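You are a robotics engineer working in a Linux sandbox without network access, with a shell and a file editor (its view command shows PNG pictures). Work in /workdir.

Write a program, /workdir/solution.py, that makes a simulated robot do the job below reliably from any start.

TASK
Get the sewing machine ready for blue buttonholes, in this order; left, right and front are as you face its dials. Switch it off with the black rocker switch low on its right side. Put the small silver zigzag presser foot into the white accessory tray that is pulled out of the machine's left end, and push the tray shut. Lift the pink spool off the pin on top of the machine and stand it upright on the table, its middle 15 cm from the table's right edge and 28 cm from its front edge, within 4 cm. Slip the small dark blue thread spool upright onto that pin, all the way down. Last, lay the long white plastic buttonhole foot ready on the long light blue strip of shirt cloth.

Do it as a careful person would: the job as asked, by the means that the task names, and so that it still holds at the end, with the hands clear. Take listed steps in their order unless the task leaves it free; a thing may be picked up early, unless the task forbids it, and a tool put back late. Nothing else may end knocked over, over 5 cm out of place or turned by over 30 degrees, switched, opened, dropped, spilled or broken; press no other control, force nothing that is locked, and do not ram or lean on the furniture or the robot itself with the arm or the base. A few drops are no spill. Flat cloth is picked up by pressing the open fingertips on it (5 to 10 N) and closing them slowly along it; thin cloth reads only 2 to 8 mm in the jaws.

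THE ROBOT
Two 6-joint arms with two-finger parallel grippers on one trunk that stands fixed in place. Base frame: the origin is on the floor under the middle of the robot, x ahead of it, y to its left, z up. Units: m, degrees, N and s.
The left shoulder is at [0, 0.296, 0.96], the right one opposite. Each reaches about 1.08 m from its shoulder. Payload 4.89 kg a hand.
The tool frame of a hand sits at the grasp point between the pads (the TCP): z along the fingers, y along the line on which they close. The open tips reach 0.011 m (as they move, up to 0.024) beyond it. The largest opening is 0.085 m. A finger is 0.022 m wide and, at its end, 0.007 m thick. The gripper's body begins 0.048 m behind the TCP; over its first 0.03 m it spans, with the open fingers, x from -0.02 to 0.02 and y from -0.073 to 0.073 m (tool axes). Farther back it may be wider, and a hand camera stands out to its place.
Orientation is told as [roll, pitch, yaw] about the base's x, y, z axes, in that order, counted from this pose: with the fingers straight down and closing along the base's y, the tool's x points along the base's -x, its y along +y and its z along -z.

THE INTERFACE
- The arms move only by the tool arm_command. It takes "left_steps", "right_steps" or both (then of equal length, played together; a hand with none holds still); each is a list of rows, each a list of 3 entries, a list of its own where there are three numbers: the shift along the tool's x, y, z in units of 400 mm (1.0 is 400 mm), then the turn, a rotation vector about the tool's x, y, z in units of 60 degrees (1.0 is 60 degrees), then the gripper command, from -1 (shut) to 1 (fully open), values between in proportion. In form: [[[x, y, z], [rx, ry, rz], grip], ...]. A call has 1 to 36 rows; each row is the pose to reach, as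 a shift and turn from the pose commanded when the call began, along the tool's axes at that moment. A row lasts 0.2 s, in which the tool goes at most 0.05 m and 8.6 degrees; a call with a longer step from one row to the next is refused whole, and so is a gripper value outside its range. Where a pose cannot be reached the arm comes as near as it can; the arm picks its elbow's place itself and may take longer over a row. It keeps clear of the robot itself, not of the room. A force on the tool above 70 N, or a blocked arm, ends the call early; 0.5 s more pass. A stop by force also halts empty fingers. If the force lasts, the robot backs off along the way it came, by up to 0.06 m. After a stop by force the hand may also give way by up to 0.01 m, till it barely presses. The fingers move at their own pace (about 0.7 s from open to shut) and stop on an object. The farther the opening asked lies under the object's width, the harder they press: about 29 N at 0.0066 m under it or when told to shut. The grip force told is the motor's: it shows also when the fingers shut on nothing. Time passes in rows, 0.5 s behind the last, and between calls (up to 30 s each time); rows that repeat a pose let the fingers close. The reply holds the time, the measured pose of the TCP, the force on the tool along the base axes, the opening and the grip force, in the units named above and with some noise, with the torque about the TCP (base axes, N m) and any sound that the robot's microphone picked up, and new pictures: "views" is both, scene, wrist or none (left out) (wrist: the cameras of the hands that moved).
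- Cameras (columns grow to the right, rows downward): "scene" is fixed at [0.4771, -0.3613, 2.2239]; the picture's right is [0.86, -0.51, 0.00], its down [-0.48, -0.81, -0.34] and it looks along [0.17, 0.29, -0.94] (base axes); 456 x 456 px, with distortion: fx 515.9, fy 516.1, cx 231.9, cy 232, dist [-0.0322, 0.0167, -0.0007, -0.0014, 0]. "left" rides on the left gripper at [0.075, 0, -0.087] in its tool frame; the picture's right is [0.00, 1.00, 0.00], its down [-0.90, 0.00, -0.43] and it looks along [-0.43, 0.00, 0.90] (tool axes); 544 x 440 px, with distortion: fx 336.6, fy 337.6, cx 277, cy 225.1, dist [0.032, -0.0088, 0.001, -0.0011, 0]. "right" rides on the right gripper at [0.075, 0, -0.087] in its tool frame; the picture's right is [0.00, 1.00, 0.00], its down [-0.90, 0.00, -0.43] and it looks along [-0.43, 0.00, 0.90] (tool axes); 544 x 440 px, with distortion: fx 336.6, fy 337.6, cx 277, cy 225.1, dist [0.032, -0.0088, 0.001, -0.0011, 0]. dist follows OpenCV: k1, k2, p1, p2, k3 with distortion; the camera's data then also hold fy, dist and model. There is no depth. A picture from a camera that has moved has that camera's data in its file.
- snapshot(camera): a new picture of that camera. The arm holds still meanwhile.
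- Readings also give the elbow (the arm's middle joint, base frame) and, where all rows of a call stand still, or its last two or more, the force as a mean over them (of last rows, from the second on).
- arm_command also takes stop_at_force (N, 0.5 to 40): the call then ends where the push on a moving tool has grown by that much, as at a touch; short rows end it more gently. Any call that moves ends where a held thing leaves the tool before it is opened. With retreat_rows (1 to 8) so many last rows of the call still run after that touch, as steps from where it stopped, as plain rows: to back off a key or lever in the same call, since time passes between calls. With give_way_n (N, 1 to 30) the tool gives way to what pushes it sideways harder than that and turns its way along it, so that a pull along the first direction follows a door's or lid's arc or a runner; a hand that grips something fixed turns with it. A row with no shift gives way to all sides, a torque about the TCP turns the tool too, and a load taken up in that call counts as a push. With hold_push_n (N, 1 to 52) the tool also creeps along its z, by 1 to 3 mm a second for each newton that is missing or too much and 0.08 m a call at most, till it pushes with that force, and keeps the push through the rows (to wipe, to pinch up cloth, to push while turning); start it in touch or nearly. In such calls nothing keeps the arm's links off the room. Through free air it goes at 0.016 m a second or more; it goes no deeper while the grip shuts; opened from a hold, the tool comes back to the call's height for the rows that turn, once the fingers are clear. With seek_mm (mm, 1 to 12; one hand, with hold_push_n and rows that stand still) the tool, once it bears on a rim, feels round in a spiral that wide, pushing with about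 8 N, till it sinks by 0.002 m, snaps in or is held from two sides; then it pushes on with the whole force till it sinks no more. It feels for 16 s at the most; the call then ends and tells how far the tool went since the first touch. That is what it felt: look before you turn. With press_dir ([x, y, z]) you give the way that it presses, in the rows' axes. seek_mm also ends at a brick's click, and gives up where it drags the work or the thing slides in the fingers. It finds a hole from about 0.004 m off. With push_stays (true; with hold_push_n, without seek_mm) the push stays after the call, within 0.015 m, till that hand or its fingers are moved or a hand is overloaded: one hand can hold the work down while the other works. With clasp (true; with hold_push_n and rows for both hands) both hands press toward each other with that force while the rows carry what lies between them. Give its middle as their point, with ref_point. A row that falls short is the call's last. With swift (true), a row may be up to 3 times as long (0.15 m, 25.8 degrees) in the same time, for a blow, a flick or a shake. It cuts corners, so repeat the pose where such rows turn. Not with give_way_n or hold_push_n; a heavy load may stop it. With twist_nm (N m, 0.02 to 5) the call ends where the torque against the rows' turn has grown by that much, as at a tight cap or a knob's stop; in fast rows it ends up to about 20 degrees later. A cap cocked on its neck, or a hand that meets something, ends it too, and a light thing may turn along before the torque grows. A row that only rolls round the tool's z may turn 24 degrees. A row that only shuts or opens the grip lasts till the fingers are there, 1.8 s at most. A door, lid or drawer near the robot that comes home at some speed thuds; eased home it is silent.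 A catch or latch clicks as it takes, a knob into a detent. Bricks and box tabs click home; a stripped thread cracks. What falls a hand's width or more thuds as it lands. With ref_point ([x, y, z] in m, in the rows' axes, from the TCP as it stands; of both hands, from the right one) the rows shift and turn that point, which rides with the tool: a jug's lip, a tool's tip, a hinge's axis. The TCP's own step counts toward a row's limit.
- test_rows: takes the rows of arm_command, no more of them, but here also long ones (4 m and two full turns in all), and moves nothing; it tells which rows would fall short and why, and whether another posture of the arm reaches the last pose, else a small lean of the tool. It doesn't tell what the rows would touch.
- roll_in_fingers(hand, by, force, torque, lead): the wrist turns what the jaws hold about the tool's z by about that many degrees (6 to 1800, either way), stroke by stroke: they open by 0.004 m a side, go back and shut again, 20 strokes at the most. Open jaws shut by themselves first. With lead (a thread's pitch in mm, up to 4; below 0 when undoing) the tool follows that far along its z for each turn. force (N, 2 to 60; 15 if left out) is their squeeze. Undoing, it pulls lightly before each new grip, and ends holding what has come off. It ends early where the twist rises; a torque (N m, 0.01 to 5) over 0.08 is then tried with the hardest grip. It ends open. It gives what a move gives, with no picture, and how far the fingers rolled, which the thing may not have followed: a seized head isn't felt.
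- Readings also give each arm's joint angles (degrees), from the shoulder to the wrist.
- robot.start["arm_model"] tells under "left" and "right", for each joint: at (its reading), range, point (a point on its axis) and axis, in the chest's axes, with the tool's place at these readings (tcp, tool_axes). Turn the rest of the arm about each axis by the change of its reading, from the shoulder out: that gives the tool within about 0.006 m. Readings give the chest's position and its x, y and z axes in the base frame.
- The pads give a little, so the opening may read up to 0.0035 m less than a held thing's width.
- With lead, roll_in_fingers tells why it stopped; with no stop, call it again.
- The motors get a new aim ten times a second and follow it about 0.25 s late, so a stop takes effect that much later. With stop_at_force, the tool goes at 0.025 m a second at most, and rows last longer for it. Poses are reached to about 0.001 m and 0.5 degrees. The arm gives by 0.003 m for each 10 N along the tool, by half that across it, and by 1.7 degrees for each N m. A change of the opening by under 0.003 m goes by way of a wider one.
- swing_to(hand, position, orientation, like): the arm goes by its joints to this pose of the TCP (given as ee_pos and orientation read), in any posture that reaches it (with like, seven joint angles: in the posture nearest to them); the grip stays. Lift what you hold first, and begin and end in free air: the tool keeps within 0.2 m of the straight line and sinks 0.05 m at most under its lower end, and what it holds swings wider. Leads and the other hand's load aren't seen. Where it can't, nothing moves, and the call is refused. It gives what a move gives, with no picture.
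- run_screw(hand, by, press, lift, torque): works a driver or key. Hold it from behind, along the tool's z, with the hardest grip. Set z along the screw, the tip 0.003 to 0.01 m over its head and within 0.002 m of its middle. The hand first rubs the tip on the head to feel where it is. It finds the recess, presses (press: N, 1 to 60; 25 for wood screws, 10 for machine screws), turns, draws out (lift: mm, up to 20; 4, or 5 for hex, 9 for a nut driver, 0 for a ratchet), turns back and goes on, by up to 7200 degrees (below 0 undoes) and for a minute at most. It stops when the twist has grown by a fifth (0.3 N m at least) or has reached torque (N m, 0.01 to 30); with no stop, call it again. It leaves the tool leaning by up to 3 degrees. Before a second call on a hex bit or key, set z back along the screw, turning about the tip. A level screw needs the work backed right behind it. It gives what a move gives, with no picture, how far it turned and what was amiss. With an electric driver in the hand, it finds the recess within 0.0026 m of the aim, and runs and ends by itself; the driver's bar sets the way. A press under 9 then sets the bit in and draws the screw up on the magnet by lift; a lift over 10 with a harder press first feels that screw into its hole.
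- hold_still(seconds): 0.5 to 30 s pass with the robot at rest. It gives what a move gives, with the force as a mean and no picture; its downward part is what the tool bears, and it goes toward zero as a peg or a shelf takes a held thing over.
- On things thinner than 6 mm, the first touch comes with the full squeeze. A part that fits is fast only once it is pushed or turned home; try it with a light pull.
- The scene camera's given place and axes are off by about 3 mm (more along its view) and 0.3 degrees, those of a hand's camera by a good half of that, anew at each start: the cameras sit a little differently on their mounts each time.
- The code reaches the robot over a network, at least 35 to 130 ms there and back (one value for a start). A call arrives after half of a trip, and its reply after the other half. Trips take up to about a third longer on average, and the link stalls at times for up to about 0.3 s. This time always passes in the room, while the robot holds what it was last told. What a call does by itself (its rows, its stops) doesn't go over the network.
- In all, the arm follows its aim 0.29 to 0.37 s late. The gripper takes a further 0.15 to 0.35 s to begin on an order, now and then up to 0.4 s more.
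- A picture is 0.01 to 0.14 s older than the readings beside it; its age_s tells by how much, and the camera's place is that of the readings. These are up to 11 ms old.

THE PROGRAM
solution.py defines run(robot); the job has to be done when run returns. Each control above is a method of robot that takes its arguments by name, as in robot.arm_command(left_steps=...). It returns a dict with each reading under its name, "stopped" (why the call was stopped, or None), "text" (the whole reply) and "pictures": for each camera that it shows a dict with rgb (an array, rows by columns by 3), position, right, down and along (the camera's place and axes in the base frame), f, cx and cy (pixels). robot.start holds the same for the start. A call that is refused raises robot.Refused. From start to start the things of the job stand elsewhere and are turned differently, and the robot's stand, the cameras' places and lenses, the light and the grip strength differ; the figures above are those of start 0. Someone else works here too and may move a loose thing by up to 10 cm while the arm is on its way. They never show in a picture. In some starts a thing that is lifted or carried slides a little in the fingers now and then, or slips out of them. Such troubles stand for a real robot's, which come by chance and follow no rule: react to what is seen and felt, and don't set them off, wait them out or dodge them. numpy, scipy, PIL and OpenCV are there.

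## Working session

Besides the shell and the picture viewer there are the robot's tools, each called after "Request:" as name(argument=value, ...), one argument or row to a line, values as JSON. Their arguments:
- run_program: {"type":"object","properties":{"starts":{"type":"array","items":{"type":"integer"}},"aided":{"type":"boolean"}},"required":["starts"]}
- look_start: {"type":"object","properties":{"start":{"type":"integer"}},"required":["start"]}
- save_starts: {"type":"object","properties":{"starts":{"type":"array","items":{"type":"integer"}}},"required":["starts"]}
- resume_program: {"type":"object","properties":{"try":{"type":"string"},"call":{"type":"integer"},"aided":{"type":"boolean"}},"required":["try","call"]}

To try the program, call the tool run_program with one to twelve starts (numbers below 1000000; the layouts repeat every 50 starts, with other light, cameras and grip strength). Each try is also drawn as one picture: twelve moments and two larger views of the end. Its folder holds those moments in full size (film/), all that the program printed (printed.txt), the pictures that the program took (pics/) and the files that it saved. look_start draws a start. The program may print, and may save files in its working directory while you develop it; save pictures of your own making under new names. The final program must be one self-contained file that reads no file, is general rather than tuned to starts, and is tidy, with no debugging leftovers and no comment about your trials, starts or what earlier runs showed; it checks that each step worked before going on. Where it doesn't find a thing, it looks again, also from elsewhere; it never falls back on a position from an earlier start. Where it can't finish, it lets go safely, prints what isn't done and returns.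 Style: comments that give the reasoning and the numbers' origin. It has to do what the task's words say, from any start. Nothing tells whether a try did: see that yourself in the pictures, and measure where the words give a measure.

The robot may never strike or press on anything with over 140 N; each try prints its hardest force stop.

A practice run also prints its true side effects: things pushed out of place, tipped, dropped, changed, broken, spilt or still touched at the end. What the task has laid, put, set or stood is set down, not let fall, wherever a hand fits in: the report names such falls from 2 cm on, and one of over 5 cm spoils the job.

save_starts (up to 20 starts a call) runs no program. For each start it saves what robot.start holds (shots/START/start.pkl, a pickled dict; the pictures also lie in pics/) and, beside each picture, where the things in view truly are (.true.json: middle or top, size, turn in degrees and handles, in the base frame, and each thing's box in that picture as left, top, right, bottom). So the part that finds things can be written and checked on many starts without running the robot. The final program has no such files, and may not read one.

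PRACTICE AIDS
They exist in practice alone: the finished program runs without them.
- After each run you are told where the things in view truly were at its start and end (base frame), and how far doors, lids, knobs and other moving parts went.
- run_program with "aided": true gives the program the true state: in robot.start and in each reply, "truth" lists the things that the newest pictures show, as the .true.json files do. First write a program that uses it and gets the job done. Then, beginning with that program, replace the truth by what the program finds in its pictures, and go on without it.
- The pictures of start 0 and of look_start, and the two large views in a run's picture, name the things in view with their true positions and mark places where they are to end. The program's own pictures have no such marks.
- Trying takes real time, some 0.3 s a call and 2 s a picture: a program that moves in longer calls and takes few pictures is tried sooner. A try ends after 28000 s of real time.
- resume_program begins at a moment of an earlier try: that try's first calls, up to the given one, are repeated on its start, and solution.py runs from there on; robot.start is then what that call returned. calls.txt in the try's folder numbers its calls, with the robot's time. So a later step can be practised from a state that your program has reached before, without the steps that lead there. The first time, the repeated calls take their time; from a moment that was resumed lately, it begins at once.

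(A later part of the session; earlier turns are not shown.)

```bash
cd /workdir; sed -n 1,430p src/50_job.py
```

```text
# ---------------------------------------------------------------------------------------------
# The job
# ---------------------------------------------------------------------------------------------

TRIES = 8                      # for each step
HOVER = 0.07                   # the last look at a foot is taken from this far above the grip
LOW = 0.018                    # things are carried this high over the table, clear of the feet and the bobbin
TOUCH = 2.5                    # N, about four times the force reading's noise
PINK_PLACE = vec(0.28, 0.15, TABLE_Z)   # in the table's frame, as the task gives it

# A foot is taken from straight above, across its width: (width, places along it with the best first).
# On the zigzag foot the pads have to cover the upturned toes: held by its flat sole alone, it rolls
# over. On the buttonhole foot they keep off the tabs.
FOOT_GRIPS = {ZIGZAG: (0.016, [0.005]), BUTTONHOLE: (0.0208, [0.011, 0.025, 0.04, -0.0425])}
FOOT_PLAY = 0.014              # the fingers open by this much more than a foot's width
SLIDE_OPENING = 0.004          # the two tips then span a little more than the zigzag foot's width
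SPOOL_WIDTH, SPOOL_PLAY = 0.028, 0.018   # the opening on the thread; this much more leaves 8 mm beside each flange
SPOOL_OPENING = SPOOL_WIDTH + SPOOL_PLAY
OVER_PIN = PIN_TIP_Z - PIN_SEAT_Z + 0.009   # the lift that takes a spool clear of the pin
SPOOL_TILTS = (52, 56, 60)
FALLEN_TILTS = (58, 64, 70, 75)   # flatter than that, the hand's body would meet the table
UNSEEN = "unseen thing"        # in the room's things: what the fingertips have met
SEARCH_PLACES = ((0.27, 0.3), (0.27, 0.12), (0.1, 0.2), (0.15, 0.45), (0.38, 0.48), (0.58, 0.5), (0.2, 0.7))


def spool_grip(spool, azimuth, tilt):
    """A spool is taken above its middle with slanted fingers. The steeper they are, the better they
    clear what lies on the table; from a tilt of 50 degrees on, the camera sees both the top and the
    lower end of the spool, and the flatter they are, the farther the arm reaches at the pin."""
    return putting(vec(0, 0, 0.01), spool.p + 0.036 * UP, tool_axes(tilt, azimuth, 180))


def before(grip):
    """Where the hand waits above a spool's grip."""
    return grip.raised(0.06).backed(0.03)


def over_ground(grip, width, ground):
    """The grip, drawn back as far as it takes for the pads to stay 1.5 mm over this height."""
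    pads = np.vstack([gripper_balls(opening)[0] for opening in (width, width + SPOOL_PLAY)])
    low = np.min(grip(pads[:, :3])[:, 2] - 1.4 * pads[:, 3]) - ground - 0.0015   # their corners stand out of the balls
    return grip.backed(min(low, 0) / grip.R[2, 2])


def lean(frame):
    return math.degrees(math.acos(np.clip(frame.R[2, 2], -1, 1)))


def upright(hand, place, share=1.0):
    """The tool pose that brings the held spool's underside to `place` and takes its lean out."""
    spool = hand.pose @ hand.held
    axis = unit(np.cross(spool.R[:, 2], UP) + 1e-12)
    return putting(hand.held.p, place, spin(share * lean(spool) * axis) @ hand.pose.R)


def ring(middle, radius):
    return middle + rim(radius, 0, range(0, 360, 30))[:, 0]


def distance(a, b):
    return np.linalg.norm((a - b)[:2])


def best(options, score, least=-math.inf):
    """The option with the highest score, if that is over `least`; else None."""
    scores = [score(option) for option in options]
    return options[np.argmax(scores)] if len(scores) and max(scores) > least else None


class Job:
    def __init__(self, robot):
        self.room = Room()
        self.left, self.right = Hand(robot, "left", self.room), Hand(robot, "right", self.room)
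        self.left.other, self.right.other = self.right, self.left
        self.on_table = {ZIGZAG, BUTTONHOLE, BLUE, CLOTH}
        self.seen = {}          # the frames of loose things, where they were last seen
        self.fallen = set()     # the things that have got away and have not been taken up again
        self.empty_tray = None  # what look_at_tray gave before the zigzag foot was fetched
        self.spool_hand = None  # the hand that serves the pin,
        self.spool_tilt = None  # and the tilt of its fingers there
        self.best_tilt = SPOOL_TILTS[0]

    def use(self, hand):
        hand.other.park()
        return hand

    def free_ways(self, hand, routes, goal):
        """The free ones of these routes for the held thing, as tool poses that end with the goal. A route's
        places are in the machine's frame."""
        ways = [[putting(hand.held.p, self.room.machine(place), goal.R) for place in route] + [goal] for route in routes]
        return [way for way in ways if hand.is_free(way, min(0.005, hand.gap([goal]) - 0.001))]

    # ----- looking -----

    def note(self, picture):
        """Take down where the picture shows the loose things, and give these."""
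        things = TableView(picture, self.room, self.on_table).things
        for name, frame in things.items():
            self.place(name, frame)
        return things

    def place(self, name, frame):
        self.seen[name] = frame
        if name != CLOTH:
            self.room.things[name] = thing_balls(name, frame)

    def find(self, hand, name):
        """Look for a thing where it was last seen, and then all over the table, with either hand."""
        reach, far = (0.13, 0.42) if name == CLOTH else (0.07, 0.3)
        places = [self.seen[name].p] if name in self.seen else []
        places += [self.room.table([x, y, TABLE_Z]) for x, y in SEARCH_PLACES]
        # A spool's thread shows only in a slanted view, and the lamp's glare moves with the view.
        slants = [unit(vec(-0.5, 0, 1)), UP] if name in THREAD_RADIUS else [UP, unit(vec(-0.5, 0, 1))]
        for place, slant in [(places[0], slant) for slant in slants] + [(p, s) for s in slants for p in places[1:]]:
            for looker in (hand, hand.other):
                try:
                    things = self.note(self.use(looker).look(ring(place, reach), far, self.room.machine.R @ slant))
                except Unreachable:
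                    continue
                if name in things:
                    self.use(hand)
                    return things[name]
                break
        self.fallen.add(name)
        raise Trouble(f"the {name} is nowhere to be seen on the table")

    def look_again(self, hand, name):
        """Where a thing is now that the hand is near: someone may have moved it meanwhile. If glare or the
        picture's edge spoils this view, the hand looks from elsewhere and comes back."""
        here = hand.aim
        if name not in self.note(hand.picture()):
            self.find(hand, name)
            hand.travel(here)
        return self.seen[name]

    def survey(self):
        """Find the machine, the table's edges and what lies about."""
        room, pictures = self.room, []
        # Nothing is known yet, so the hands stay at their start height, far over the table.
        for azimuth in (0, 30, -30):
            for hand, y in ((self.left, 0.28), (self.right, -0.24)):
                hand.travel(Pose(vec(0.45, y, 1.28), tool_axes(35, azimuth)))
                pictures.append(hand.picture())
            room.machine = find_machine(pictures[-2:])
            if room.machine is not None:
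                break
        else:
            raise Trouble("the sewing machine is nowhere to be seen")
        hand = self.use(self.right)
        close = hand.look(room.machine(PANEL_EDGES[::6, 0]), 0.38, room.machine.R @ unit(vec(-1, 0, 1)))
        room.machine = fit_machine([close], room.machine, [8, 5, 3, 2]) or room.machine
        pictures = []
        corner = room.machine(grid(np.linspace(-0.55, -0.15, 5), np.linspace(-0.11, 0.25, 5), TABLE_Z))
        for far, slant in ((0.5, (0, -0.2)), (0.46, (0.1, 0.25)), (0.56, (-0.2, 0)), (0.42, (0.2, -0.3))):
            pictures.append(hand.look(corner, far, room.machine.R @ unit(vec(*slant, 1))))
            room.table = find_table(pictures, room.machine) if len(pictures) > 1 else None
            if room.table is not None:
                break
        else:
            raise Trouble("the table's edges are not to be seen")
        for picture in pictures:
            self.note(picture)
        for name in (CLOTH, BUTTONHOLE, BLUE):   # the hands have to keep clear of these from the first step on
            if name not in self.seen:
                self.find(hand, name)

    # ----- the switch -----

    def switch_off(self):
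        """Press the rocker's O with one corner of the shut fingers, which leaves the I half free."""
        hand, machine = self.use(self.right), self.room.machine
        corner, inward = vec(-FINGER_HALF_WIDTH, FINGER_THICKNESS, tip_length(0)), machine.R[:, 1]
        press = best([putting(corner, machine(SWITCH_OFF), machine.R @ tool_axes(45, azimuth)) for azimuth in (50, 60, 70)],
                     lambda pose: min(0.004, hand.gap([pose.backed(0.05), pose.backed(0.012)], 0)), 0)
        if press is None:
            raise Trouble("the switch is out of reach")
        hand.open_to(WIDEST)
        hand.travel(press.backed(0.08))
        rocker = find_rocker(hand.picture(), machine)
        if rocker is None:
            picture = hand.look(machine(SWITCH_OFF - [0, 0.03, 0]), 0.2, machine.R @ unit(vec(-1, -1, 0.7)))
            rocker = find_rocker(picture, machine)
            hand.travel(press.backed(0.08))
        if rocker is None:
            raise Trouble("the switch is not to be seen")
        mark, on = rocker
        if on:
            press = putting(corner, mark - 0.001 * machine.R[:, 0] - 0.003 * UP, press.R)   # low, for leverage
            hand.open_to(0)
            hand.settle(press.shifted(-0.012 * inward), 0.0012)
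            hand.feel(press.shifted(0.008 * inward), 8, 0.001)   # it rocks over at about 4 N, after 3 mm
            clicked = hand.clicked
            hand.line(press.shifted(-0.02 * inward))
            hand.line(press.backed(0.08))
            hand.open_to(WIDEST)
            rocker = find_rocker(hand.picture(), machine)
            if rocker[1] if rocker else not clicked:
                raise Trouble("the switch has not rocked over")

    # ----- the feet -----

    def foot_grip(self, hand, name, foot):
        """The best free pose for taking a foot, with the open tips on the table; or None."""
        width, places = FOOT_GRIPS[name]
        tips = vec(0, 0, tip_length(width + FOOT_PLAY))
        # With the zigzag foot's heel on the camera's side, the fingers stay off the tray's high front cover.
        options = [(putting(tips, foot([along, 0, 0]), tool_axes(0, foot.yaw + flip)),
                    rank + 10 * (name == ZIGZAG and flip > 0)) for rank, along in enumerate(places) for flip in (0, 180)]

        def score(option):
            pose, rank = option
            gap = min(hand.gap([pose, pose.raised(0.035)], width + FOOT_PLAY, (name, "other arm")),
                      hand.gap([pose.raised(HOVER)], WIDEST, (name, "other arm")))
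            return -1 if gap < 0.002 else 1 + min(gap, 0.008) - 0.001 * rank - 1e-6 * hand.effort(pose)

        option = best(options, score, 0)
        return option and option[0]

    def by_cloth(self, place):
        return np.all(np.abs(self.seen[CLOTH].local(place)[:2]) < CLOTH_SIZE / 2 + 0.025)

    def ways_out(self, hand, name, foot):
        """Shifts that slide a foot past its neighbours to where it can be taken; short ones first."""
        # Toward the robot if it can be; from between two things it comes out only along its own length.
        azimuths = [*(self.room.machine.yaw + vec(180, 150, -150, 120, -120, 90, -90, 60, -60, 0)), foot.yaw + 180, foot.yaw]
        for length, azimuth in itertools.product((0.03, 0.045, 0.06, 0.08), azimuths):
            shift = length * heading(azimuth)
            gaps = [self.room.gap(foot_balls(foot.shifted(share * shift), name), NO_LOAD, (name,))
                    for share in np.linspace(0, 1, round(length / 0.005) + 1)]
            if (min(gaps) > min(gaps[0] - 0.001, 0.005) and gaps[-1] > 0.02 and not self.by_cloth(foot.p + shift)
                    and self.foot_grip(hand, name, foot.shifted(shift))):
                yield shift

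    def slide_clear(self, hand, name, foot):
        """Slide a foot to where there is room for the hand."""
        tips = tip_length(SLIDE_OPENING)

        def rakes(shift):
            """The fingertips stand on the table 5 mm behind the foot, and the hand leans over it."""
            azimuth = azimuth_of(-shift)
            along, across, _ = level_pose(*foot.p, azimuth).local(foot_balls(foot, name)[:, :3]).T
            spot = foot.p + (along[np.abs(across) < 0.014].max() + 0.008) * heading(azimuth)
            return [putting(vec(side * FINGER_HALF_WIDTH, 0, tips), spot, tool_axes(tilt, azimuth, roll))
                    for tilt in (15, 5, 30) for side, roll in ((1, 0), (-1, 180)) if not self.by_cloth(spot)]

        # On its back they hold less well, as they may skid. Steep fingers press best; flat ones reach a foot
        # that lies against the machine.
        back = foot([0.025 if name == BUTTONHOLE else 0, 0, 0.006])
        steep = [putting(vec(0.008, 0, tips), back, tool_axes(20, azimuth)) for azimuth in (0, -30, 30, -60, 60)]
        flat = [putting(vec(-0.01, 0, tips), back - off * heading(azimuth), tool_axes(68, azimuth, 180))
                for off in (0, 0.004) for azimuth in (0, -30, 30, -60, 60)]

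        def room(press):
            poses = [press.backed(0.09)] + [press.shifted(share * shift) for share in np.linspace(0, 1, 6)]
            return min(0.006, hand.gap(poses, SLIDE_OPENING, (name,)))

        shifts = list(self.ways_out(hand, name, foot))
        for shift, presses in [(s, rakes(s)) for s in shifts] + [(s, p) for s in shifts for p in (steep, flat)]:
            press = best(presses, room, 0.002)
            if press is not None:
                break
        else:
            raise Trouble(f"there is no room to take the {name}")
        hand.travel(press.backed(0.09))
        if distance(self.look_again(hand, name).p, foot.p) > 0.004:
            return
        hand.open_to(SLIDE_OPENING)
        hand.line(press.raised(0.015))
        hand.feel(press.raised(-0.008), TOUCH, 0.001)
        hand.slide(shift)
        hand.line(hand.aim.raised(0.003))
        hand.open_to(SLIDE_OPENING + 0.005)   # so that nothing comes up wedged between the tips
        hand.line(hand.aim.backed(0.09))
        self.place(name, foot.shifted(shift))

    def take_foot(self, hand, name):
        """Grip a foot, with the tips on the table."""
        width, foot = FOOT_GRIPS[name][0], self.find(hand, name)
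        for _ in range(TRIES):
            aimed = self.foot_grip(hand, name, foot)
            if aimed is None:
                self.slide_clear(hand, name, foot)
                foot = self.find(hand, name)
                continue
            hand.travel(aimed.raised(HOVER))
            foot = self.look_again(hand, name)
            grip = self.foot_grip(hand, name, foot)
            if grip and distance(grip.p, aimed.p) < 0.015 and angle_between(grip, aimed) < 20:
                break
        else:
            raise Trouble(f"the {name} is not where it was seen")
        hand.open_to(width + FOOT_PLAY)
        hand.settle(grip.raised(0.015), 0.0012)
        if not hand.feel(grip.raised(-0.008), TOUCH):
            raise Trouble("the fingertips did not meet the table")
        if hand.pose.p[2] > grip.p[2] + 0.003:
            raise Blocked(name, hand.under_tips())
        # The tips stay on the table, as the zigzag foot's sole is only 2 mm thick; but they must not
        # press on the cloth, which they would pinch up. They reach 1 mm farther as they shut.
        if self.by_cloth(grip.p):
            hand.line(hand.aim.raised(0.002))
        hand.open_to(width - 0.004)   # a light grip first lets the foot turn into line
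        hand.open_to(0)
        if not 0.4 * width < hand.opening < width + 0.003:
            raise Trouble(f"the fingers missed the {name}")
        hand.hold(name, grip.inverse() @ foot)
        self.room.things.pop(name)

    def lay_foot(self, hand, end):
        """From close above it, bring the tool down to `end` and leave the held foot there."""
        name, foot = hand.holding, end @ hand.held
        hand.feel(end.raised(-0.008), TOUCH)
        if hand.pose.p[2] > end.p[2] + 0.004:   # one end hangs down: let the table turn it level
            hand.feel(end.raised(-0.008), 2 * TOUCH)
        hand.line(hand.aim.raised(0.001))
        hand.let_go(FOOT_GRIPS[name][0] + FOOT_PLAY)
        hand.line(end.raised(HOVER))
        self.place(name, foot)

    def look_at_tray(self):
        """A picture from above the tray, the place it was taken from, and where it shows the tray's end."""
        hand, machine = self.use(self.left), self.room.machine
        end = TRAY_SHUT_Y + self.room.tray_out
        along = np.linspace(max(end - 0.12, 0.25), end + 0.02, 5)
        points = machine(grid(np.linspace(-0.08, 0.02, 4), along, TRAY_TOP_Z + 0.003))
        for far, slant in ((0.19, (0, 0)), (0.25, (-0.15, 0.1)), (0.3, (-0.3, 0.2))):
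            picture = hand.look(points, far, machine.R @ unit(vec(*slant, 1)))
            tray = find_tray(picture, machine)
            if tray is not None:
                self.room.tray_out = tray[1]
                return picture, hand.aim, machine.shifted(machine.R @ vec(tray[0], tray[1] - TRAY_TRAVEL, 0))
        raise Trouble("the tray is not to be seen")

    def stow_zigzag_foot(self):
        hand = self.use(self.left)
        if self.empty_tray is None:
            self.empty_tray = self.look_at_tray()
        elif self.foot_in_tray():
            return
        if self.room.tray_out < TRAY_TRAVEL - 0.015:
            raise Trouble("the tray is not pulled out")
        tray = self.empty_tray[2]
        self.take_foot(hand, ZIGZAG)
        held = hand.held
        hand.line(hand.aim.raised(LOW))
        # The hand fits only between the machine's head and the tray's end cap, closing along the tray
        # and nearly upright; it leans back as little as the reach asks for.
        over, inside, down = TRAY_TOP_Z + 0.014, BIN_FLOOR_Z + 0.04, BIN_FLOOR_Z + 0.02

        def at(x, tilt, roll, z):
            return putting(held.p, tray([x, 0.303, z]), tray.R @ tool_axes(tilt, 0, roll))

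        def score(option):
            gap = hand.gap([at(*option, z) for z in (over, inside, down + 0.003)], hand.opening + 0.005)
            return min(gap, 0.002) - 1e-5 * option[1] - 0.01 * abs(option[0] - np.mean(BIN_X))

        option = best(list(itertools.product((-0.043, -0.041, -0.039, -0.037), range(0, 19, 3), (0, 180))), score, -0.005)
        if option is None:
            raise Trouble("the tray is out of reach")
        # It is hoisted far enough in front of the tray for the hand to fit in there, should it slip. The bin's
        # back wall is low. So it goes straight on down, a little off the front cover, and is lined up only there.
        routes = [[(x, y, TABLE_Z + LOW), (x, y, over)] for x in (-0.14, -0.17) for y in (0.3, 0.26, 0.34)]
        hand.hoist(self.free_ways(hand, routes, at(*option, over)), at(*option, over))
        hand.line(at(*option, inside).shifted(0.004 * tray.R[:, 0]))
        hand.settle(at(*option, inside), 0.001)
        hand.feel(at(*option, BIN_FLOOR_Z - 0.003), 3, 0.002)
        if hand.pose(held.p)[2] > down + 0.004:
            raise Trouble("the zigzag foot did not go down into the tray")
        hand.line(hand.aim.raised(0.001))
        hand.let_go(hand.opening + 0.006)
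        hand.line(at(*option, over + 0.01))
        if not self.foot_in_tray():
            raise Trouble("the zigzag foot does not show in the tray")

    def foot_in_tray(self):
        empty, viewpoint, tray = self.empty_tray
        self.left.travel(viewpoint)
        self.left.open_to(WIDEST)
        # The foot covers 5 cm2, of which some may be hidden or as grey as the bin.
        if bin_change(empty, self.left.picture(), tray) > 1e-4:
            self.on_table.discard(ZIGZAG)
        return ZIGZAG not in self.on_table

    def shut_tray(self):
        """Push the middle of the end cap, below its grip, with one corner of the shut fingers."""
        hand, machine = self.use(self.left), self.room.machine
        corner, end = vec(-FINGER_HALF_WIDTH, -FINGER_THICKNESS, tip_length(0)), TRAY_SHUT_Y + self.room.tray_out

        def at(azimuth, y):
            return putting(corner, machine([-0.035, y, 0.81]), machine.R @ tool_axes(45, azimuth))

        azimuth = best((-80, -65, -50, -35), lambda a: min(0.01, hand.gap(
            [at(a, end + 0.025).raised(0.06), at(a, end + 0.025), at(a, TRAY_SHUT_Y)], 0, ("tray",))), 0)
        if azimuth is None:
            raise Trouble("the tray's end is out of reach")
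        hand.open_to(0)
        hand.travel(at(azimuth, end + 0.025).raised(0.06))
        hand.line(at(azimuth, end + 0.025))
        hand.feel(at(azimuth, TRAY_SHUT_Y - 0.009), 15, 0.004)   # it slides at a few newtons
        self.room.tray_out = machine.local(hand.pose(corner))[1] - TRAY_SHUT_Y
        hand.line(at(azimuth, TRAY_SHUT_Y + self.room.tray_out + 0.05))
        self.look_at_tray()
        if self.room.tray_out > 0.003:
            raise Trouble("the tray has not gone all the way in")

    def lay_buttonhole_foot(self):
        foot, cloth = self.seen[BUTTONHOLE], self.seen[CLOTH]
        hand = self.use(max((self.left, self.right), key=lambda hand: (
            hand.gap([Pose(cloth.p + 0.02 * UP, FINGERS_DOWN)], ignore=("other arm",)) > 0,
            self.foot_grip(hand, BUTTONHOLE, foot) is not None, -distance(hand.arm.shoulder @ hand.arm.mirror, foot.p))))
        self.find(hand, CLOTH)
        self.take_foot(hand, BUTTONHOLE)
        hand.line(hand.aim.raised(LOW))
        cloth = self.seen[CLOTH]
        # With its guide the foot reaches from -72 to 54 mm, so its own middle goes 9 mm past the strip's.
        ends = [cloth @ level_pose(0, 0, 0.002, flip) @ level_pose(0.009, 0, 0, 0) @ hand.held.inverse() for flip in (0, 180)]
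        ends = sorted((end for end in ends if hand.gap([end, end.raised(HOVER)], ignore=("other arm",)) > 0), key=hand.effort)
        if not ends:
            raise Trouble("the strip of cloth is out of reach")
        self.lay_foot(hand, ends[hand.carry_low([end.raised(LOW) for end in ends])])
        cloth, foot = self.find(hand, CLOTH), self.find(hand, BUTTONHOLE)
        if np.any(np.abs(cloth.local(foot_balls(foot, BUTTONHOLE)[:, :3])[:, :2]) > CLOTH_SIZE / 2 - 0.008):
            raise Trouble("the buttonhole foot is not wholly on the strip")

    # ----- the spools -----

    def pin_grip(self):
        """The hand for the spools, and its grip on a spool that sits on the pin."""
        seat = self.room.machine.raised(PIN_SEAT_Z)
```

```bash
cd /workdir; sed -n 430,860p src/50_job.py
```

```text
        def score(option):
            hand, azimuth, tilt = option
            grip = spool_grip(seat, azimuth, tilt)
            gap = hand.gap([grip, grip.raised(0.07), before(grip)], WIDEST, ("pin", "other arm"))
            if gap < 0.002:
                return -1
            # Keep the elbow bent and the roll off its limit, so that there is room for corrections.
            angles = hand.arm.joints(grip.raised(0.07))
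            return (1000 * min(gap, 0.01) + min(angles[2], 50) / 5 + min(175 - abs(angles[5]), 15) / 3
                    + 5 * (angles[4] < 90) + 4 * (hand is self.right) + (8 - abs(tilt - self.best_tilt)) / 2)

        option = best(list(itertools.product((self.right, self.left), range(-90, 91, 5), SPOOL_TILTS)), score, 0)
        if option is None:
            raise Trouble("the pin is out of reach")
        self.spool_hand, azimuth, self.spool_tilt = option
        return self.use(self.spool_hand), spool_grip(seat, azimuth, self.spool_tilt)

    def table_grips(self, hand, name, spool, tilt):
        """The free grips on a spool that stands on the table, each with a score."""
        grips = []
        for azimuth in range(-130, 131, 10):
            grip = spool_grip(spool, azimuth, tilt)
            gap = hand.gap([grip, grip.raised(0.05), before(grip)], SPOOL_OPENING, (name, "other arm"))
            if gap > 0.003:   # a millimetre of room weighs as much as 20 degrees of joint travel
                grips.append((min(gap, 0.012) - 5e-5 * hand.effort(before(grip)), grip))
        return grips

    def shut_on_spool(self, hand, name, held, width=SPOOL_WIDTH):
        hand.open_to(0)
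        if abs(hand.opening - width) > 0.005:
            raise Trouble(f"the fingers missed the {name}")
        hand.hold(name, held)
        self.room.things.pop(name, None)
        self.fallen.discard(name)

    def grip_spool(self, hand, name, spool, grip):
        """Come down round the spool and shut the fingers, if it is still there then."""
        hand.open_to(SPOOL_OPENING)
        hand.line(grip.raised(0.045))
        touched = hand.feel(grip, TOUCH, 0.005)
        there = None if touched else seek_flange(hand.picture(), spool, 0.005)
        if there is None:
            raise Trouble(f"the {name} is not between the fingers")
        hand.settle(grip.shifted((there.p - spool.p) * [1, 1, 0]), 0.0012)
        self.shut_on_spool(hand, name, grip.inverse() @ spool)

    def take_spool(self, hand, name, spool=None):
        """Lift a spool off the table."""
        spool = spool or self.find(hand, name)
        for _ in range(TRIES):
            if lean(spool) > 45:
                spool = self.stand_up(name, spool)
                self.use(hand)
            grips = self.table_grips(hand, name, spool, self.spool_tilt)
            if not grips:
                spool = self.shift_spool(name, spool)
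                self.use(hand)
                continue
            grip = max(grips, key=lambda option: option[0])[1]
            hand.open_to(WIDEST)
            hand.travel(before(grip))
            aimed, spool = spool, self.look_again(hand, name)
            if distance(spool.p, aimed.p) < 0.006 and lean(spool) < 45:
                break
        else:
            raise Trouble(f"the {name} is not where it was seen")
        self.grip_spool(hand, name, spool, grip.shifted(spool.p - aimed.p))
        hand.line(hand.aim.raised(LOW))

    def measure_held(self, hand):
        """See how the spool sits in the fingers now. Tells whether that could be made out."""
        for _ in range(2):
            spool = fit_held_spool(hand.picture(), hand.pose @ hand.held, hand.holding)
            if spool is not None:
                hand.hold(hand.holding, hand.pose.inverse() @ spool)
                return True
            hand.line(hand.aim.raised(0.01).backed(0.01))   # another background
        return False

    def room_at(self, place):
        return self.room.gap(spool_balls(level_pose(*place, 0)), NO_LOAD)

    def spare_places(self, near):
        """Places on the bare table between the cloth and the machine where the hand that serves the pin
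        can take a spool; the roomy and near ones first."""
        places = self.room.table(grid(np.arange(0.17, 0.32, 0.035), np.arange(0.08, 0.45, 0.04), TABLE_Z)).reshape(-1, 3)
        for place in sorted(places, key=lambda place: 0.1 * distance(place, near) - min(self.room_at(place), 0.07)):
            if len(self.table_grips(self.spool_hand, None, level_pose(*place, 0), self.spool_tilt)) > 2:
                yield place

    def standing_place(self, hand):
        """Where the held spool is to be stood, and the grip there. The pink goes to its own place if it can."""
        name, goal = hand.holding, self.room.table(PINK_PLACE)
        tilt = float(np.clip(180 - lean(hand.held), SPOOL_TILTS[0], FALLEN_TILTS[-1]))

        def merit(place):
            return min(0.045, self.room_at(place)) - 0.6 * distance(place, goal)

        # Of the 4 cm that the task allows, up to 2.4 serve to leave room round the other things.
        round_goal = sorted([goal] + [place for r in (0.008, 0.016, 0.024) for place in ring(goal, r)], key=merit, reverse=True)
        groups = [round_goal[:9], round_goal[9:]] if name == PINK else []
        for group in itertools.chain(groups, ([place] for place in self.spare_places(hand.pose.p))):
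            options = [(score + 0.3 * merit(place), place, grip) for place in group if self.room_at(place) > 0.002
                       for score, grip in self.table_grips(hand, name, level_pose(*place, 0), tilt)]
            if options:
                return max(options, key=lambda option: option[0])[1:]
        raise Trouble(f"there is no room to stand the {name}")

    def stand_spool(self, hand):
        """Stand the held spool on the table, and give its frame as it is seen afterwards."""
        name = hand.holding
        place, grip = self.standing_place(hand)
        if lean(hand.aim @ hand.held) > 45:
            hand.carry_high(grip.raised(HOVER))
        else:
            hand.carry_low([grip.raised(LOW)])
        self.measure_held(hand)
        ends = (upright(hand, place, share) for share in (1, 0.7, 0.4, 0))
        end = next((end for end in ends if hand.gap([end, before(end)], SPOOL_OPENING) > 0.002), grip)
        hand.line(end.raised(0.012))
        if not hand.feel(end.raised(-0.016), TOUCH):
            raise Trouble(f"the {name} did not meet the table")
        hand.let_go(SPOOL_OPENING)
        hand.line(before(hand.aim))
        hand.open_to(WIDEST)
        self.on_table.add(name)
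        self.place(name, level_pose(*place, 0))
        return self.look_again(hand, name)

    def grip_from_above(self, name, spool, grips, width):
        """Take a spool with the hand and the grip that have most room. Gives the hand, or None if none is free."""
        opening = width + SPOOL_PLAY

        def score(option):
            hand, (rank, grip) = option
            gap = hand.gap([grip, grip.backed(0.04), grip.backed(0.08)], opening, (name, "other arm"))
            return -1 if gap < 0.002 else 1 + min(gap, 0.008) - 0.0005 * rank - 1e-6 * hand.effort(grip)

        option = best(list(itertools.product((self.left, self.right), grips)), score, 0)
        if option is None:
            return None
        hand, grip = self.use(option[0]), option[1][1]
        hand.open_to(WIDEST)
        for far in (0.08, 0.13):
            hand.travel(grip.backed(far))
            picture = hand.picture()
            seen = fit_lying_spool(picture, spool, name) if lean(spool) > 45 else seek_flange(picture, spool, 0.005)
            if seen is not None:
                break
        shift = seen and (seen(SPOOL_MIDDLE) - spool(SPOOL_MIDDLE)) * [1, 1, 0]
        if seen is None or np.linalg.norm(shift) > 0.008 or abs(seen.R[:, 2] @ spool.R[:, 2]) < 0.97:
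            raise Trouble(f"the {name} is not where it was seen")
        hand.open_to(opening)
        hand.line(grip.shifted(shift).backed(0.045))
        if hand.feel(grip.shifted(shift), TOUCH, 0.004):
            raise Blocked(name, hand.under_tips())
        self.shut_on_spool(hand, name, grip.inverse() @ spool, width)
        return hand

    def label_up(self, name, spool):
        """A lying spool's frame with its z toward the end that bears the label, which is its top."""
        for end in sorted((spool, end_for_end(spool)), key=lambda end: end.R[0, 2]):   # the one facing the robot first
            for hand in (self.left, self.right) if end.R[1, 2] > 0 else (self.right, self.left):
                try:
                    picture = self.use(hand).look(end(ring(SPOOL_HEIGHT * UP, SPOOL_RADIUS)), 0.19, unit(end.R[:, 2] + UP))
                except Unreachable:
                    continue
                contrast = label_contrast(picture, end)
                if contrast is not None:   # the print reads 0.14 to 0.28, the bare end 0.08 at most
                    return end if contrast > 0.11 else end_for_end(end)
        return spool

    def stand_up(self, name, spool):
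        """Stand a spool that has fallen over. The hand takes it slanted along its axis, the way it would
        take it if the table were a wall."""
        for _ in range(2):
            spool = self.label_up(name, spool)
            # The fingertips stay 2 mm over the table, or pass over a foot that lies alongside.
            grips = [(rank + 4 * (up > 0.005), (spool @ spool_grip(BASE, 0, tilt)).raised(up))
                     for rank, tilt in enumerate(FALLEN_TILTS) for up in (0.0045, 0.011)]
            hand = self.grip_from_above(name, spool, grips, SPOOL_WIDTH)
            if hand is not None:
                hand.line(hand.aim.raised(LOW))
                return self.stand_spool(hand)
            spool = self.shift_spool(name, spool)
        raise Trouble(f"there is no room to stand the {name} up")

    def shift_spool(self, name, spool):
        """Take a spool from above, as it stands or lies, to where there is room round it."""
        if lean(spool) < 45:
            point, choices = spool.p + 0.04 * UP, [(range(0, 360, 20), SPOOL_WIDTH, [0])]
        else:   # across it, where need be off its middle, or else by its ends
            along = azimuth_of(spool.R[:, 2])
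            point, choices = spool(SPOOL_MIDDLE), [((along, along + 180), SPOOL_WIDTH, [0, -0.015, 0.015]),
                                                   ((along - 90, along + 90), SPOOL_HEIGHT, [0, -0.006, 0.006])]
        for azimuths, width, offsets in choices:
            grips = []
            for azimuth, off, tilt, cant in itertools.product(azimuths, offsets, (0, -15, 15, -35, 35, -55), (0, -12, 12)):
                grip = putting(vec(0, 0, 0.012), point + off * heading(azimuth), tool_axes(tilt, azimuth) @ turn("x", cant))
                grips.append(((abs(tilt) + abs(cant)) / 10 + 200 * abs(off), over_ground(grip, width, ground_under(spool))))
            hand = self.grip_from_above(name, spool, grips, width)
            if hand is not None:
                break
        else:
            raise Trouble(f"there is no room to take the {name}")
        hand.line(hand.aim.raised(LOW))
        self.lay_aside(hand)
        return self.find(hand, name)

    def lay_aside(self, hand):
        """Set a spool that is held from above down on a spare place; a lying one with its top toward the robot."""
        name, spool = hand.holding, hand.aim @ hand.held
        height, turned = (SPOOL_RADIUS, 180 - azimuth_of(spool.R[:, 2])) if lean(spool) > 45 else (SPOOL_HEIGHT / 2, 0)
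        for place, off in ((place, off) for place in self.spare_places(spool.p) for off in (0, 45, -45, 90, -90, 180)):
            end = putting(hand.held(SPOOL_MIDDLE), place + height * UP, turn("z", turned + off) @ hand.aim.R)
            if hand.gap([end, end.backed(0.08)], hand.opening + SPOOL_PLAY) > 0.005:
                break
        else:
            raise Trouble(f"there is no room to set the {name} down")
        hand.carry_low([end.raised(LOW)])
        hand.feel(end.raised(-0.012), TOUCH)
        spool = hand.pose @ hand.held
        hand.let_go(hand.opening + SPOOL_PLAY)
        hand.line(hand.aim.backed(0.08))
        self.place(name, spool)

    def spool_on_pin(self, hand, grip):
        """The name and frame of the spool that shows on the pin, looking from above its grip."""
        hand.open_to(WIDEST)
        hand.travel(before(grip))
        for pose in (before(grip), before(grip).backed(0.03)):
            hand.line(pose)
            picture = hand.picture()
            spool = seek_flange(picture, self.room.machine.raised(PIN_SEAT_Z), 0.005)
            name = spool and spool_name(picture, spool)
            if name:
                self.room.pin_radius = SPOOL_RADIUS
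                return name, spool
        self.room.pin_radius = PIN_RADIUS
        return None, None

    def take_off_machine(self, hand, name):
        """A spool that has got away may be on the machine's top. Take it from there to the table."""
        machine = self.room.machine
        top = machine(grid(np.linspace(*TOP_X, 4), np.linspace(*TOP_Y, 8), PIN_SEAT_Z + SPOOL_RADIUS))
        for side in (0, -0.6) if name in self.fallen else ():
            spool = find_on_machine(hand.look(top, 0.28, machine.R @ unit(vec(-1, side, 1.2))), machine, name)
            if spool is not None:
                self.shift_spool(name, spool)
                break

    def grip_on_pin(self, hand, name, spool, grip):
        self.grip_spool(hand, name, spool, grip.shifted((spool.p - self.room.machine.p) * [1, 1, 0]))
        self.room.pin_radius = PIN_RADIUS

    def lift_on_pin(self, hand, end):
        """Draw the held spool slowly straight up."""
        if hand.feel(end, 10, 0.005):
            raise Trouble(f"the {hand.holding} sticks on the pin")

    def lower_on_pin(self, hand):
        for force in (4, 8):   # rubbing on the pin may end the first push early
            above = hand.pose(hand.held.p)[2] - PIN_SEAT_Z
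            if above > 0.002:
                hand.feel(hand.aim.raised(-above - 0.007), force, 0.002)
        hand.let_go(SPOOL_OPENING)
        hand.line(before(hand.aim))

    def pin_ways(self, hand, over):
        """Ways for the held spool from the table to the pose over the pin. A spool that falls tips over and
        rolls. So they lead straight up, far from the table's edges, and then close over the machine's top."""
        routes = []
        for x, y in itertools.product((-0.145, -0.18), (0.14, 0.17, 0.1, 0.06)):
            beside = 0.045 * unit(vec(x, y))
            routes.append([(x, y, TABLE_Z + LOW), (x, y, PIN_SEAT_Z + 0.012),
                           (*beside, PIN_SEAT_Z + 0.012), (*beside, PIN_SEAT_Z + OVER_PIN)])
        return self.free_ways(hand, routes, over)

    def stand_pink_spool(self):
        hand, grip = self.pin_grip()
        name, spool = self.spool_on_pin(hand, grip)
        if name == PINK:
            self.grip_on_pin(hand, PINK, spool, grip)
            over = hand.aim.raised(OVER_PIN)
            ways = self.pin_ways(hand, over)
            self.lift_on_pin(hand, over)
            for way in ways[:1]:
                for pose in way[-2::-1]:
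                    hand.line(pose)
            self.correct_pink_spool(self.stand_spool(hand))
        else:
            self.on_table.add(PINK)
            self.take_off_machine(hand, PINK)
            self.correct_pink_spool()

    def correct_pink_spool(self, spool=None):
        """See that the pink spool stands on its place, and stand it there if it does not."""
        def placed():
            return lean(spool) < 45 and distance(spool.p, self.room.table(PINK_PLACE)) < 0.032

        hand = self.pin_grip()[0]
        spool = spool or self.find(hand, PINK)
        if lean(spool) > 45:
            spool = self.stand_up(PINK, spool)
        if PINK in self.fallen or not placed():
            self.take_spool(self.use(hand), PINK, spool)
            spool = self.stand_spool(hand)
        if not placed():
            raise Trouble("the pink spool does not stand on its place")

    def mount_blue_spool(self):
        hand, grip = self.pin_grip()
        name, spool = self.spool_on_pin(hand, grip)
        if name is None:
            self.take_off_machine(hand, BLUE)
            self.take_spool(self.use(hand), BLUE)
            over = grip.raised(OVER_PIN)
            hand.hoist(self.pin_ways(hand, over), over)
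            self.find_pin(hand)
        elif name == BLUE:   # an earlier try has dropped it there or left it short: seat it by hand
            self.grip_on_pin(hand, BLUE, spool, grip)
            self.lift_on_pin(hand, hand.aim.raised(0.02))
        if hand.holding:
            self.lower_on_pin(hand)
            name, spool = self.spool_on_pin(hand, grip)
        if name != BLUE or spool.p[2] > PIN_SEAT_Z + 0.004:
            self.fallen.add(BLUE)
            raise Trouble("the blue spool is not all the way down on the pin")
        self.on_table.remove(BLUE)

    def find_pin(self, hand):
        """Get the held spool's hole over the pin's tip. It has only 1.4 mm of play, and the spool can shift in
        the fingers. So it is measured there before each try, and the last millimetres are found by touch."""
        length = PIN_TIP_Z - PIN_SEAT_Z
        for _ in range(3):
            if not self.measure_held(hand):
                self.best_tilt = SPOOL_TILTS[1]   # flatter fingers show more of its thread
                raise Trouble("the blue spool is not to be made out in the fingers")
            over = upright(hand, self.room.machine([0, 0, PIN_TIP_Z + 0.005]))
            if hand.gap([over, over.raised(-length)], ignore=("pin",)) < -0.005:
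                raise Trouble("the blue spool has turned too far in the fingers")
            hand.settle(over, 0.001)
            if hand.feel(over.raised(-0.017), TOUCH, 0.001):
                hand.seek_down()
            # It also sinks where it slides off the tip, but then it ends a flange's radius to the side.
            hole = hand.pose(hand.held.p)
            if hole[2] < PIN_TIP_Z - 0.007 and distance(hole, self.room.machine.p) < 0.009:
                return
            hand.line(hand.aim.raised(over.p[2] - hand.aim.p[2]))
        raise Trouble("the blue spool does not find the pin")

    # ----- when a step fails -----

    def rise(self, hand):
        """Take a hand that is among things up into free air."""
        if hand.gap_at(hand.angles, cruising=True) < TRAVEL_GAP:
            if not hand.holding and hand.grip == -1 and hand.opening > 0.002:
                hand.open_to(hand.opening + 0.008)
            hand.line(best([hand.aim.raised(up).backed(back) for up, back in ((0.07, 0), (0.05, 0.04), (0, 0.07), (0.03, 0))],
                           lambda pose: hand.gap([pose], ignore=("pin",))))

    def put_down(self, hand):
        name = hand.holding
        if name in BODY:   # back to where it lay
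            end = self.seen[name] @ hand.held.inverse()
            hand.travel(end.raised(HOVER))
            self.lay_foot(hand, end)
        elif hand.held.R[0, 2] > 0.3 and hand.held.R[2, 2] < 0:   # its top is toward the camera, as in spool_grip
            self.stand_spool(hand)
        else:
            self.lay_aside(hand)

    def back_off(self):
        for hand in (self.left, self.right):
            self.rise(hand)
            if hand.holding:
                self.put_down(hand)

    def attempt(self, step):
        """Carry out a step. Each try begins with free hands and a new look at how things stand."""
        self.room.things.pop(UNSEEN, None)
        for number in range(TRIES):
            try:
                if number:
                    self.back_off()
                return step()
            except Trouble as trouble:
                print(f"Trouble: {trouble}.")
                # What was only felt may have been the thing itself, so it counts only till a try fails otherwise.
                met = self.room.things.pop(UNSEEN, NO_LOAD)
                if isinstance(trouble, Blocked):
                    self.room.things[UNSEEN] = np.vstack([met, trouble.balls])
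                if isinstance(trouble, Slipped):   # the search for it begins under where it fell
                    self.seen[trouble.name] = level_pose(*trouble.place[:2], TABLE_Z, 0)
                    self.fallen.add(trouble.name)
                if number == TRIES - 1:
                    raise


def run(robot):
    job = Job(robot)
    steps = [(job.survey, "finding the machine and the table"),
             (job.switch_off, "switching the machine off"),
             (job.stow_zigzag_foot, "putting the zigzag foot into the tray"),
             (job.shut_tray, "shutting the tray"),
             (job.stand_pink_spool, "standing the pink spool on the table"),
             (job.mount_blue_spool, "slipping the blue spool onto the pin"),
             (job.lay_buttonhole_foot, "laying the buttonhole foot on the strip"),
             (job.correct_pink_spool, "seeing that the pink spool still stands on its place")]
    try:
        while steps:
            job.attempt(steps[0][0])
            steps.pop(0)
    except (Trouble, robot.Refused) as trouble:
        print(f"Stopped: {trouble}. Not done: {'; '.join(what for _, what in steps)}.")
    else:
        print("All steps are done.")
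    for move in (job.back_off, job.left.park, job.right.park):
        try:
            job.attempt(move)
        except (Trouble, robot.Refused) as trouble:
            print(f"A hand is not clear: {trouble}.")
```

```bash
cd /workdir; cat src/42_parts.py; cat mk.sh; cat e_res.py; cat e172.py; cat held.py; cat t37.py; ls runs | tail -30
```

```text
# ---------------------------------------------------------------------------------------------
# Seeing the rocker and the tray
# ---------------------------------------------------------------------------------------------

def find_rocker(picture, machine):
    """The place of the rocker's O and whether the machine is on, from a slanted view; or None."""
    step = 0.00025
    backs, ups = np.arange(-0.016, 0.016, step), np.arange(-0.016, 0.028, step)
    points = machine(SWITCH_OFF + grid(backs, ups)[..., [0, 2, 1]])
    face = np.float32(sample(picture.shade, picture.pixels(points)))
    # The rocker is the black patch on the white wall, and the marks are the bright islands in it.
    black = face < (face.min() + np.percentile(face, 80)) / 2
    rocker = np.zeros(face.shape, np.uint8)
    cv2.fillConvexPoly(rocker, cv2.convexHull(cv2.findNonZero(np.uint8(black))), 1)
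    marks = (face - np.median(face[black])) * cv2.erode(rocker, disc(4))
    _, _, stats, centres = cv2.connectedComponentsWithStats(np.uint8(marks > 0.5 * marks.max()))
    largest = 1 + np.argsort(stats[1:, cv2.CC_STAT_AREA])[-2:]
    if len(largest) < 2:
        return None
    (o_up, o_back), (i_up, i_back) = sorted(step * centres[largest], key=lambda centre: centre[0])
    if not 0.009 < i_up - o_up < 0.016:   # the marks are 12.5 mm apart
        return None
    # Seen from the front, the half that stands out of the wall seems to lie farther back.
    return machine(SWITCH_OFF + vec(backs[0] + o_back, 0, ups[0] + o_up)), o_back > i_back


# The upper edges of the tray's end cap that show against the table, with the tray shut.
TRAY_END_EDGE = edge((-0.08, TRAY_SHUT_Y, 0.843), (0.01, TRAY_SHUT_Y, 0.843), (0, -1, 0), 19)
TRAY_BACK_EDGE = edge((0.019, 0.247, 0.843), (0.019, 0.278, 0.843), (-1, 0, 0), 10)


def find_tray(picture, machine):
    """How far the tray's end lies back (x) and out (y) of its shut place, seen from above; or None."""
    def outline(values):
        return picture.pixels(machine(np.vstack([TRAY_END_EDGE, TRAY_BACK_EDGE]) + [*values, 0]))

    def evidence(out):
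        samples = outline([0, out])[:len(TRAY_END_EDGE)]
        return np.median(step_across(picture.shade, samples, 2) * nearest(picture.free, samples[:, 0]))

    out = max(np.arange(-0.01, TRAY_TRAVEL + 0.015, 0.0005), key=evidence)
    fit = fit_outline([(picture.shade, 1.0, outline)], [0, out], [0.002, 0.002], [5, 3], 1.5)
    return fit.values if fit.support > 0.5 else None


def bin_change(before, after, machine):
    """The area of the tray's bin (m2) that looks different in two pictures from one place."""
    step = 0.0005
    points = machine(grid(np.arange(*BIN_X, step), np.arange(*BIN_Y, step), BIN_FLOOR_Z + 0.01))
    a, b = (np.float32(np.log(sample(p.grey, p.pixels(points)) + 8)) for p in (before, after))
    # A shift of a pixel is no change: compare with the range of the neighbourhood.
    b -= np.median(b - a)
    change = np.maximum(b - cv2.dilate(a, disc(2)), cv2.erode(a, disc(2)) - b)
    changed = cv2.morphologyEx(np.uint8(change > 0.15), cv2.MORPH_CLOSE, disc(4))
    return cv2.morphologyEx(changed, cv2.MORPH_OPEN, disc(4)).sum() * step ** 2


# usage: mk.sh exp.py [start]  -> solution.py for practice
cat src/[0-9]*.py > solution.py
python3 - "$2" >> solution.py <<'P'
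import pickle,sys
if sys.argv[1]:
    s=pickle.load(open(f'/workdir/shots/{sys.argv[1]}/start.pkl','rb'))
    print('\nSTART0=',repr({k:s[k] for k in('arm_model','chest position')}))
P
cat spy.py $1 >> solution.py

def resumed(robot,P,tray_out,on_table):
    pics={c:robot.snapshot(camera=c)["pictures"][c] for c in ("left","right")}; robot=Spy(robot); robot.start["pictures"]=pics; job=Job(robot); room=job.room
    room.machine=level_pose(*P,0,0); room.table=room.machine.shifted(vec(-.515,-.074,0)); room.tray_out=tray_out; job.on_table=set(on_table)
    return job

def resumed(robot,P,tray_out,on_table):
    pics={c:robot.snapshot(camera=c)["pictures"][c] for c in ("left","right")}; robot=Spy(robot); robot.start["pictures"]=pics; job=Job(robot); room=job.room
    room.machine=level_pose(*P,0,0); room.table=room.machine.shifted(vec(-.515,-.074,0)); room.tray_out=tray_out; job.on_table=set(on_table)
    return job
def run(robot):
    job=resumed(robot,(.87,-.076),.1,(ZIGZAG,BUTTONHOLE,BLUE,CLOTH))
    job.place(CLOTH,level_pose(.432,.065,TABLE_Z,90)); job.place(BLUE,level_pose(.577,-.032,TABLE_Z,0)); job.place(BUTTONHOLE,level_pose(.624,.098,TABLE_Z,-35))
    job.seen[ZIGZAG]=level_pose(.70,.17,TABLE_Z,0)
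    job.attempt(job.stow_zigzag_foot); job.attempt(job.shut_tray); job.left.park()
import json,cv2,glob,numpy as np,importlib.util,sys
def load(path='/workdir/final_0715.py'):
    sp=importlib.util.spec_from_file_location('S',path); S=importlib.util.module_from_spec(sp); sp.loader.exec_module(S); return S
def data(f):
    d=json.load(open(f[:-4]+'.json')); d['rgb']=cv2.imread(f)[...,::-1]; return d
def mount(S,d,side='right'):
    for f in sorted(glob.glob(f'{d}/pics/*_{side}.png'))[1:]:
        m=S.find_mount_error(S.Picture(data(f)))
        if m is not None: return m
import glob,json,sys,cv2,numpy as np
from mont import mont
bins,ends=[],[]
for d in sorted(glob.glob(f'runs/{sys.argv[1]}_*')):
    fs=[f for f in sorted(glob.glob(d+'/pics/*_left.png')) if '/000_' not in f]
    P=[np.array(json.load(open(f[:-4]+'.json'))['position']) for f in fs]
    same=[f for f,p in zip(fs,P) if np.linalg.norm(p-P[1])<.006]     # the views of the open tray
    pair=[cv2.resize(cv2.imread(f)[20:330,110:450],None,fx=.66,fy=.66,interpolation=cv2.INTER_AREA) for f in (same[0],same[-1])]
    im=np.hstack(pair); cv2.putText(im,d[-3:],(4,18),0,.6,(0,255,255),2); bins.append(im)
    im=cv2.imread(sorted(glob.glob(d+'/film/*.png'))[-1]); im=cv2.resize(im,(400,400*im.shape[0]//im.shape[1]),interpolation=cv2.INTER_AREA); cv2.putText(im,d[-3:],(4,18),0,.6,(0,255,255),2); ends.append(im)
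    print(d[-3:],[f[-12:-9] for f in same],end='; ')
mont(bins,3,'v/a.png'); mont(ends,4,'v/b.png')
037_start177
037_start178
037_start182
037_start188
037_start200
037_start209
038_start169
038_start172
038_start173
038_start179
038_start180
038_start181
038_start183
038_start184
038_start185
038_start186
038_start187
038_start189
039_start169
040_start169
041_start169
042_start169
043_start169
045_start172
046_start172
047_start172
048_start172
049_start169
050_start169
051_start169
```

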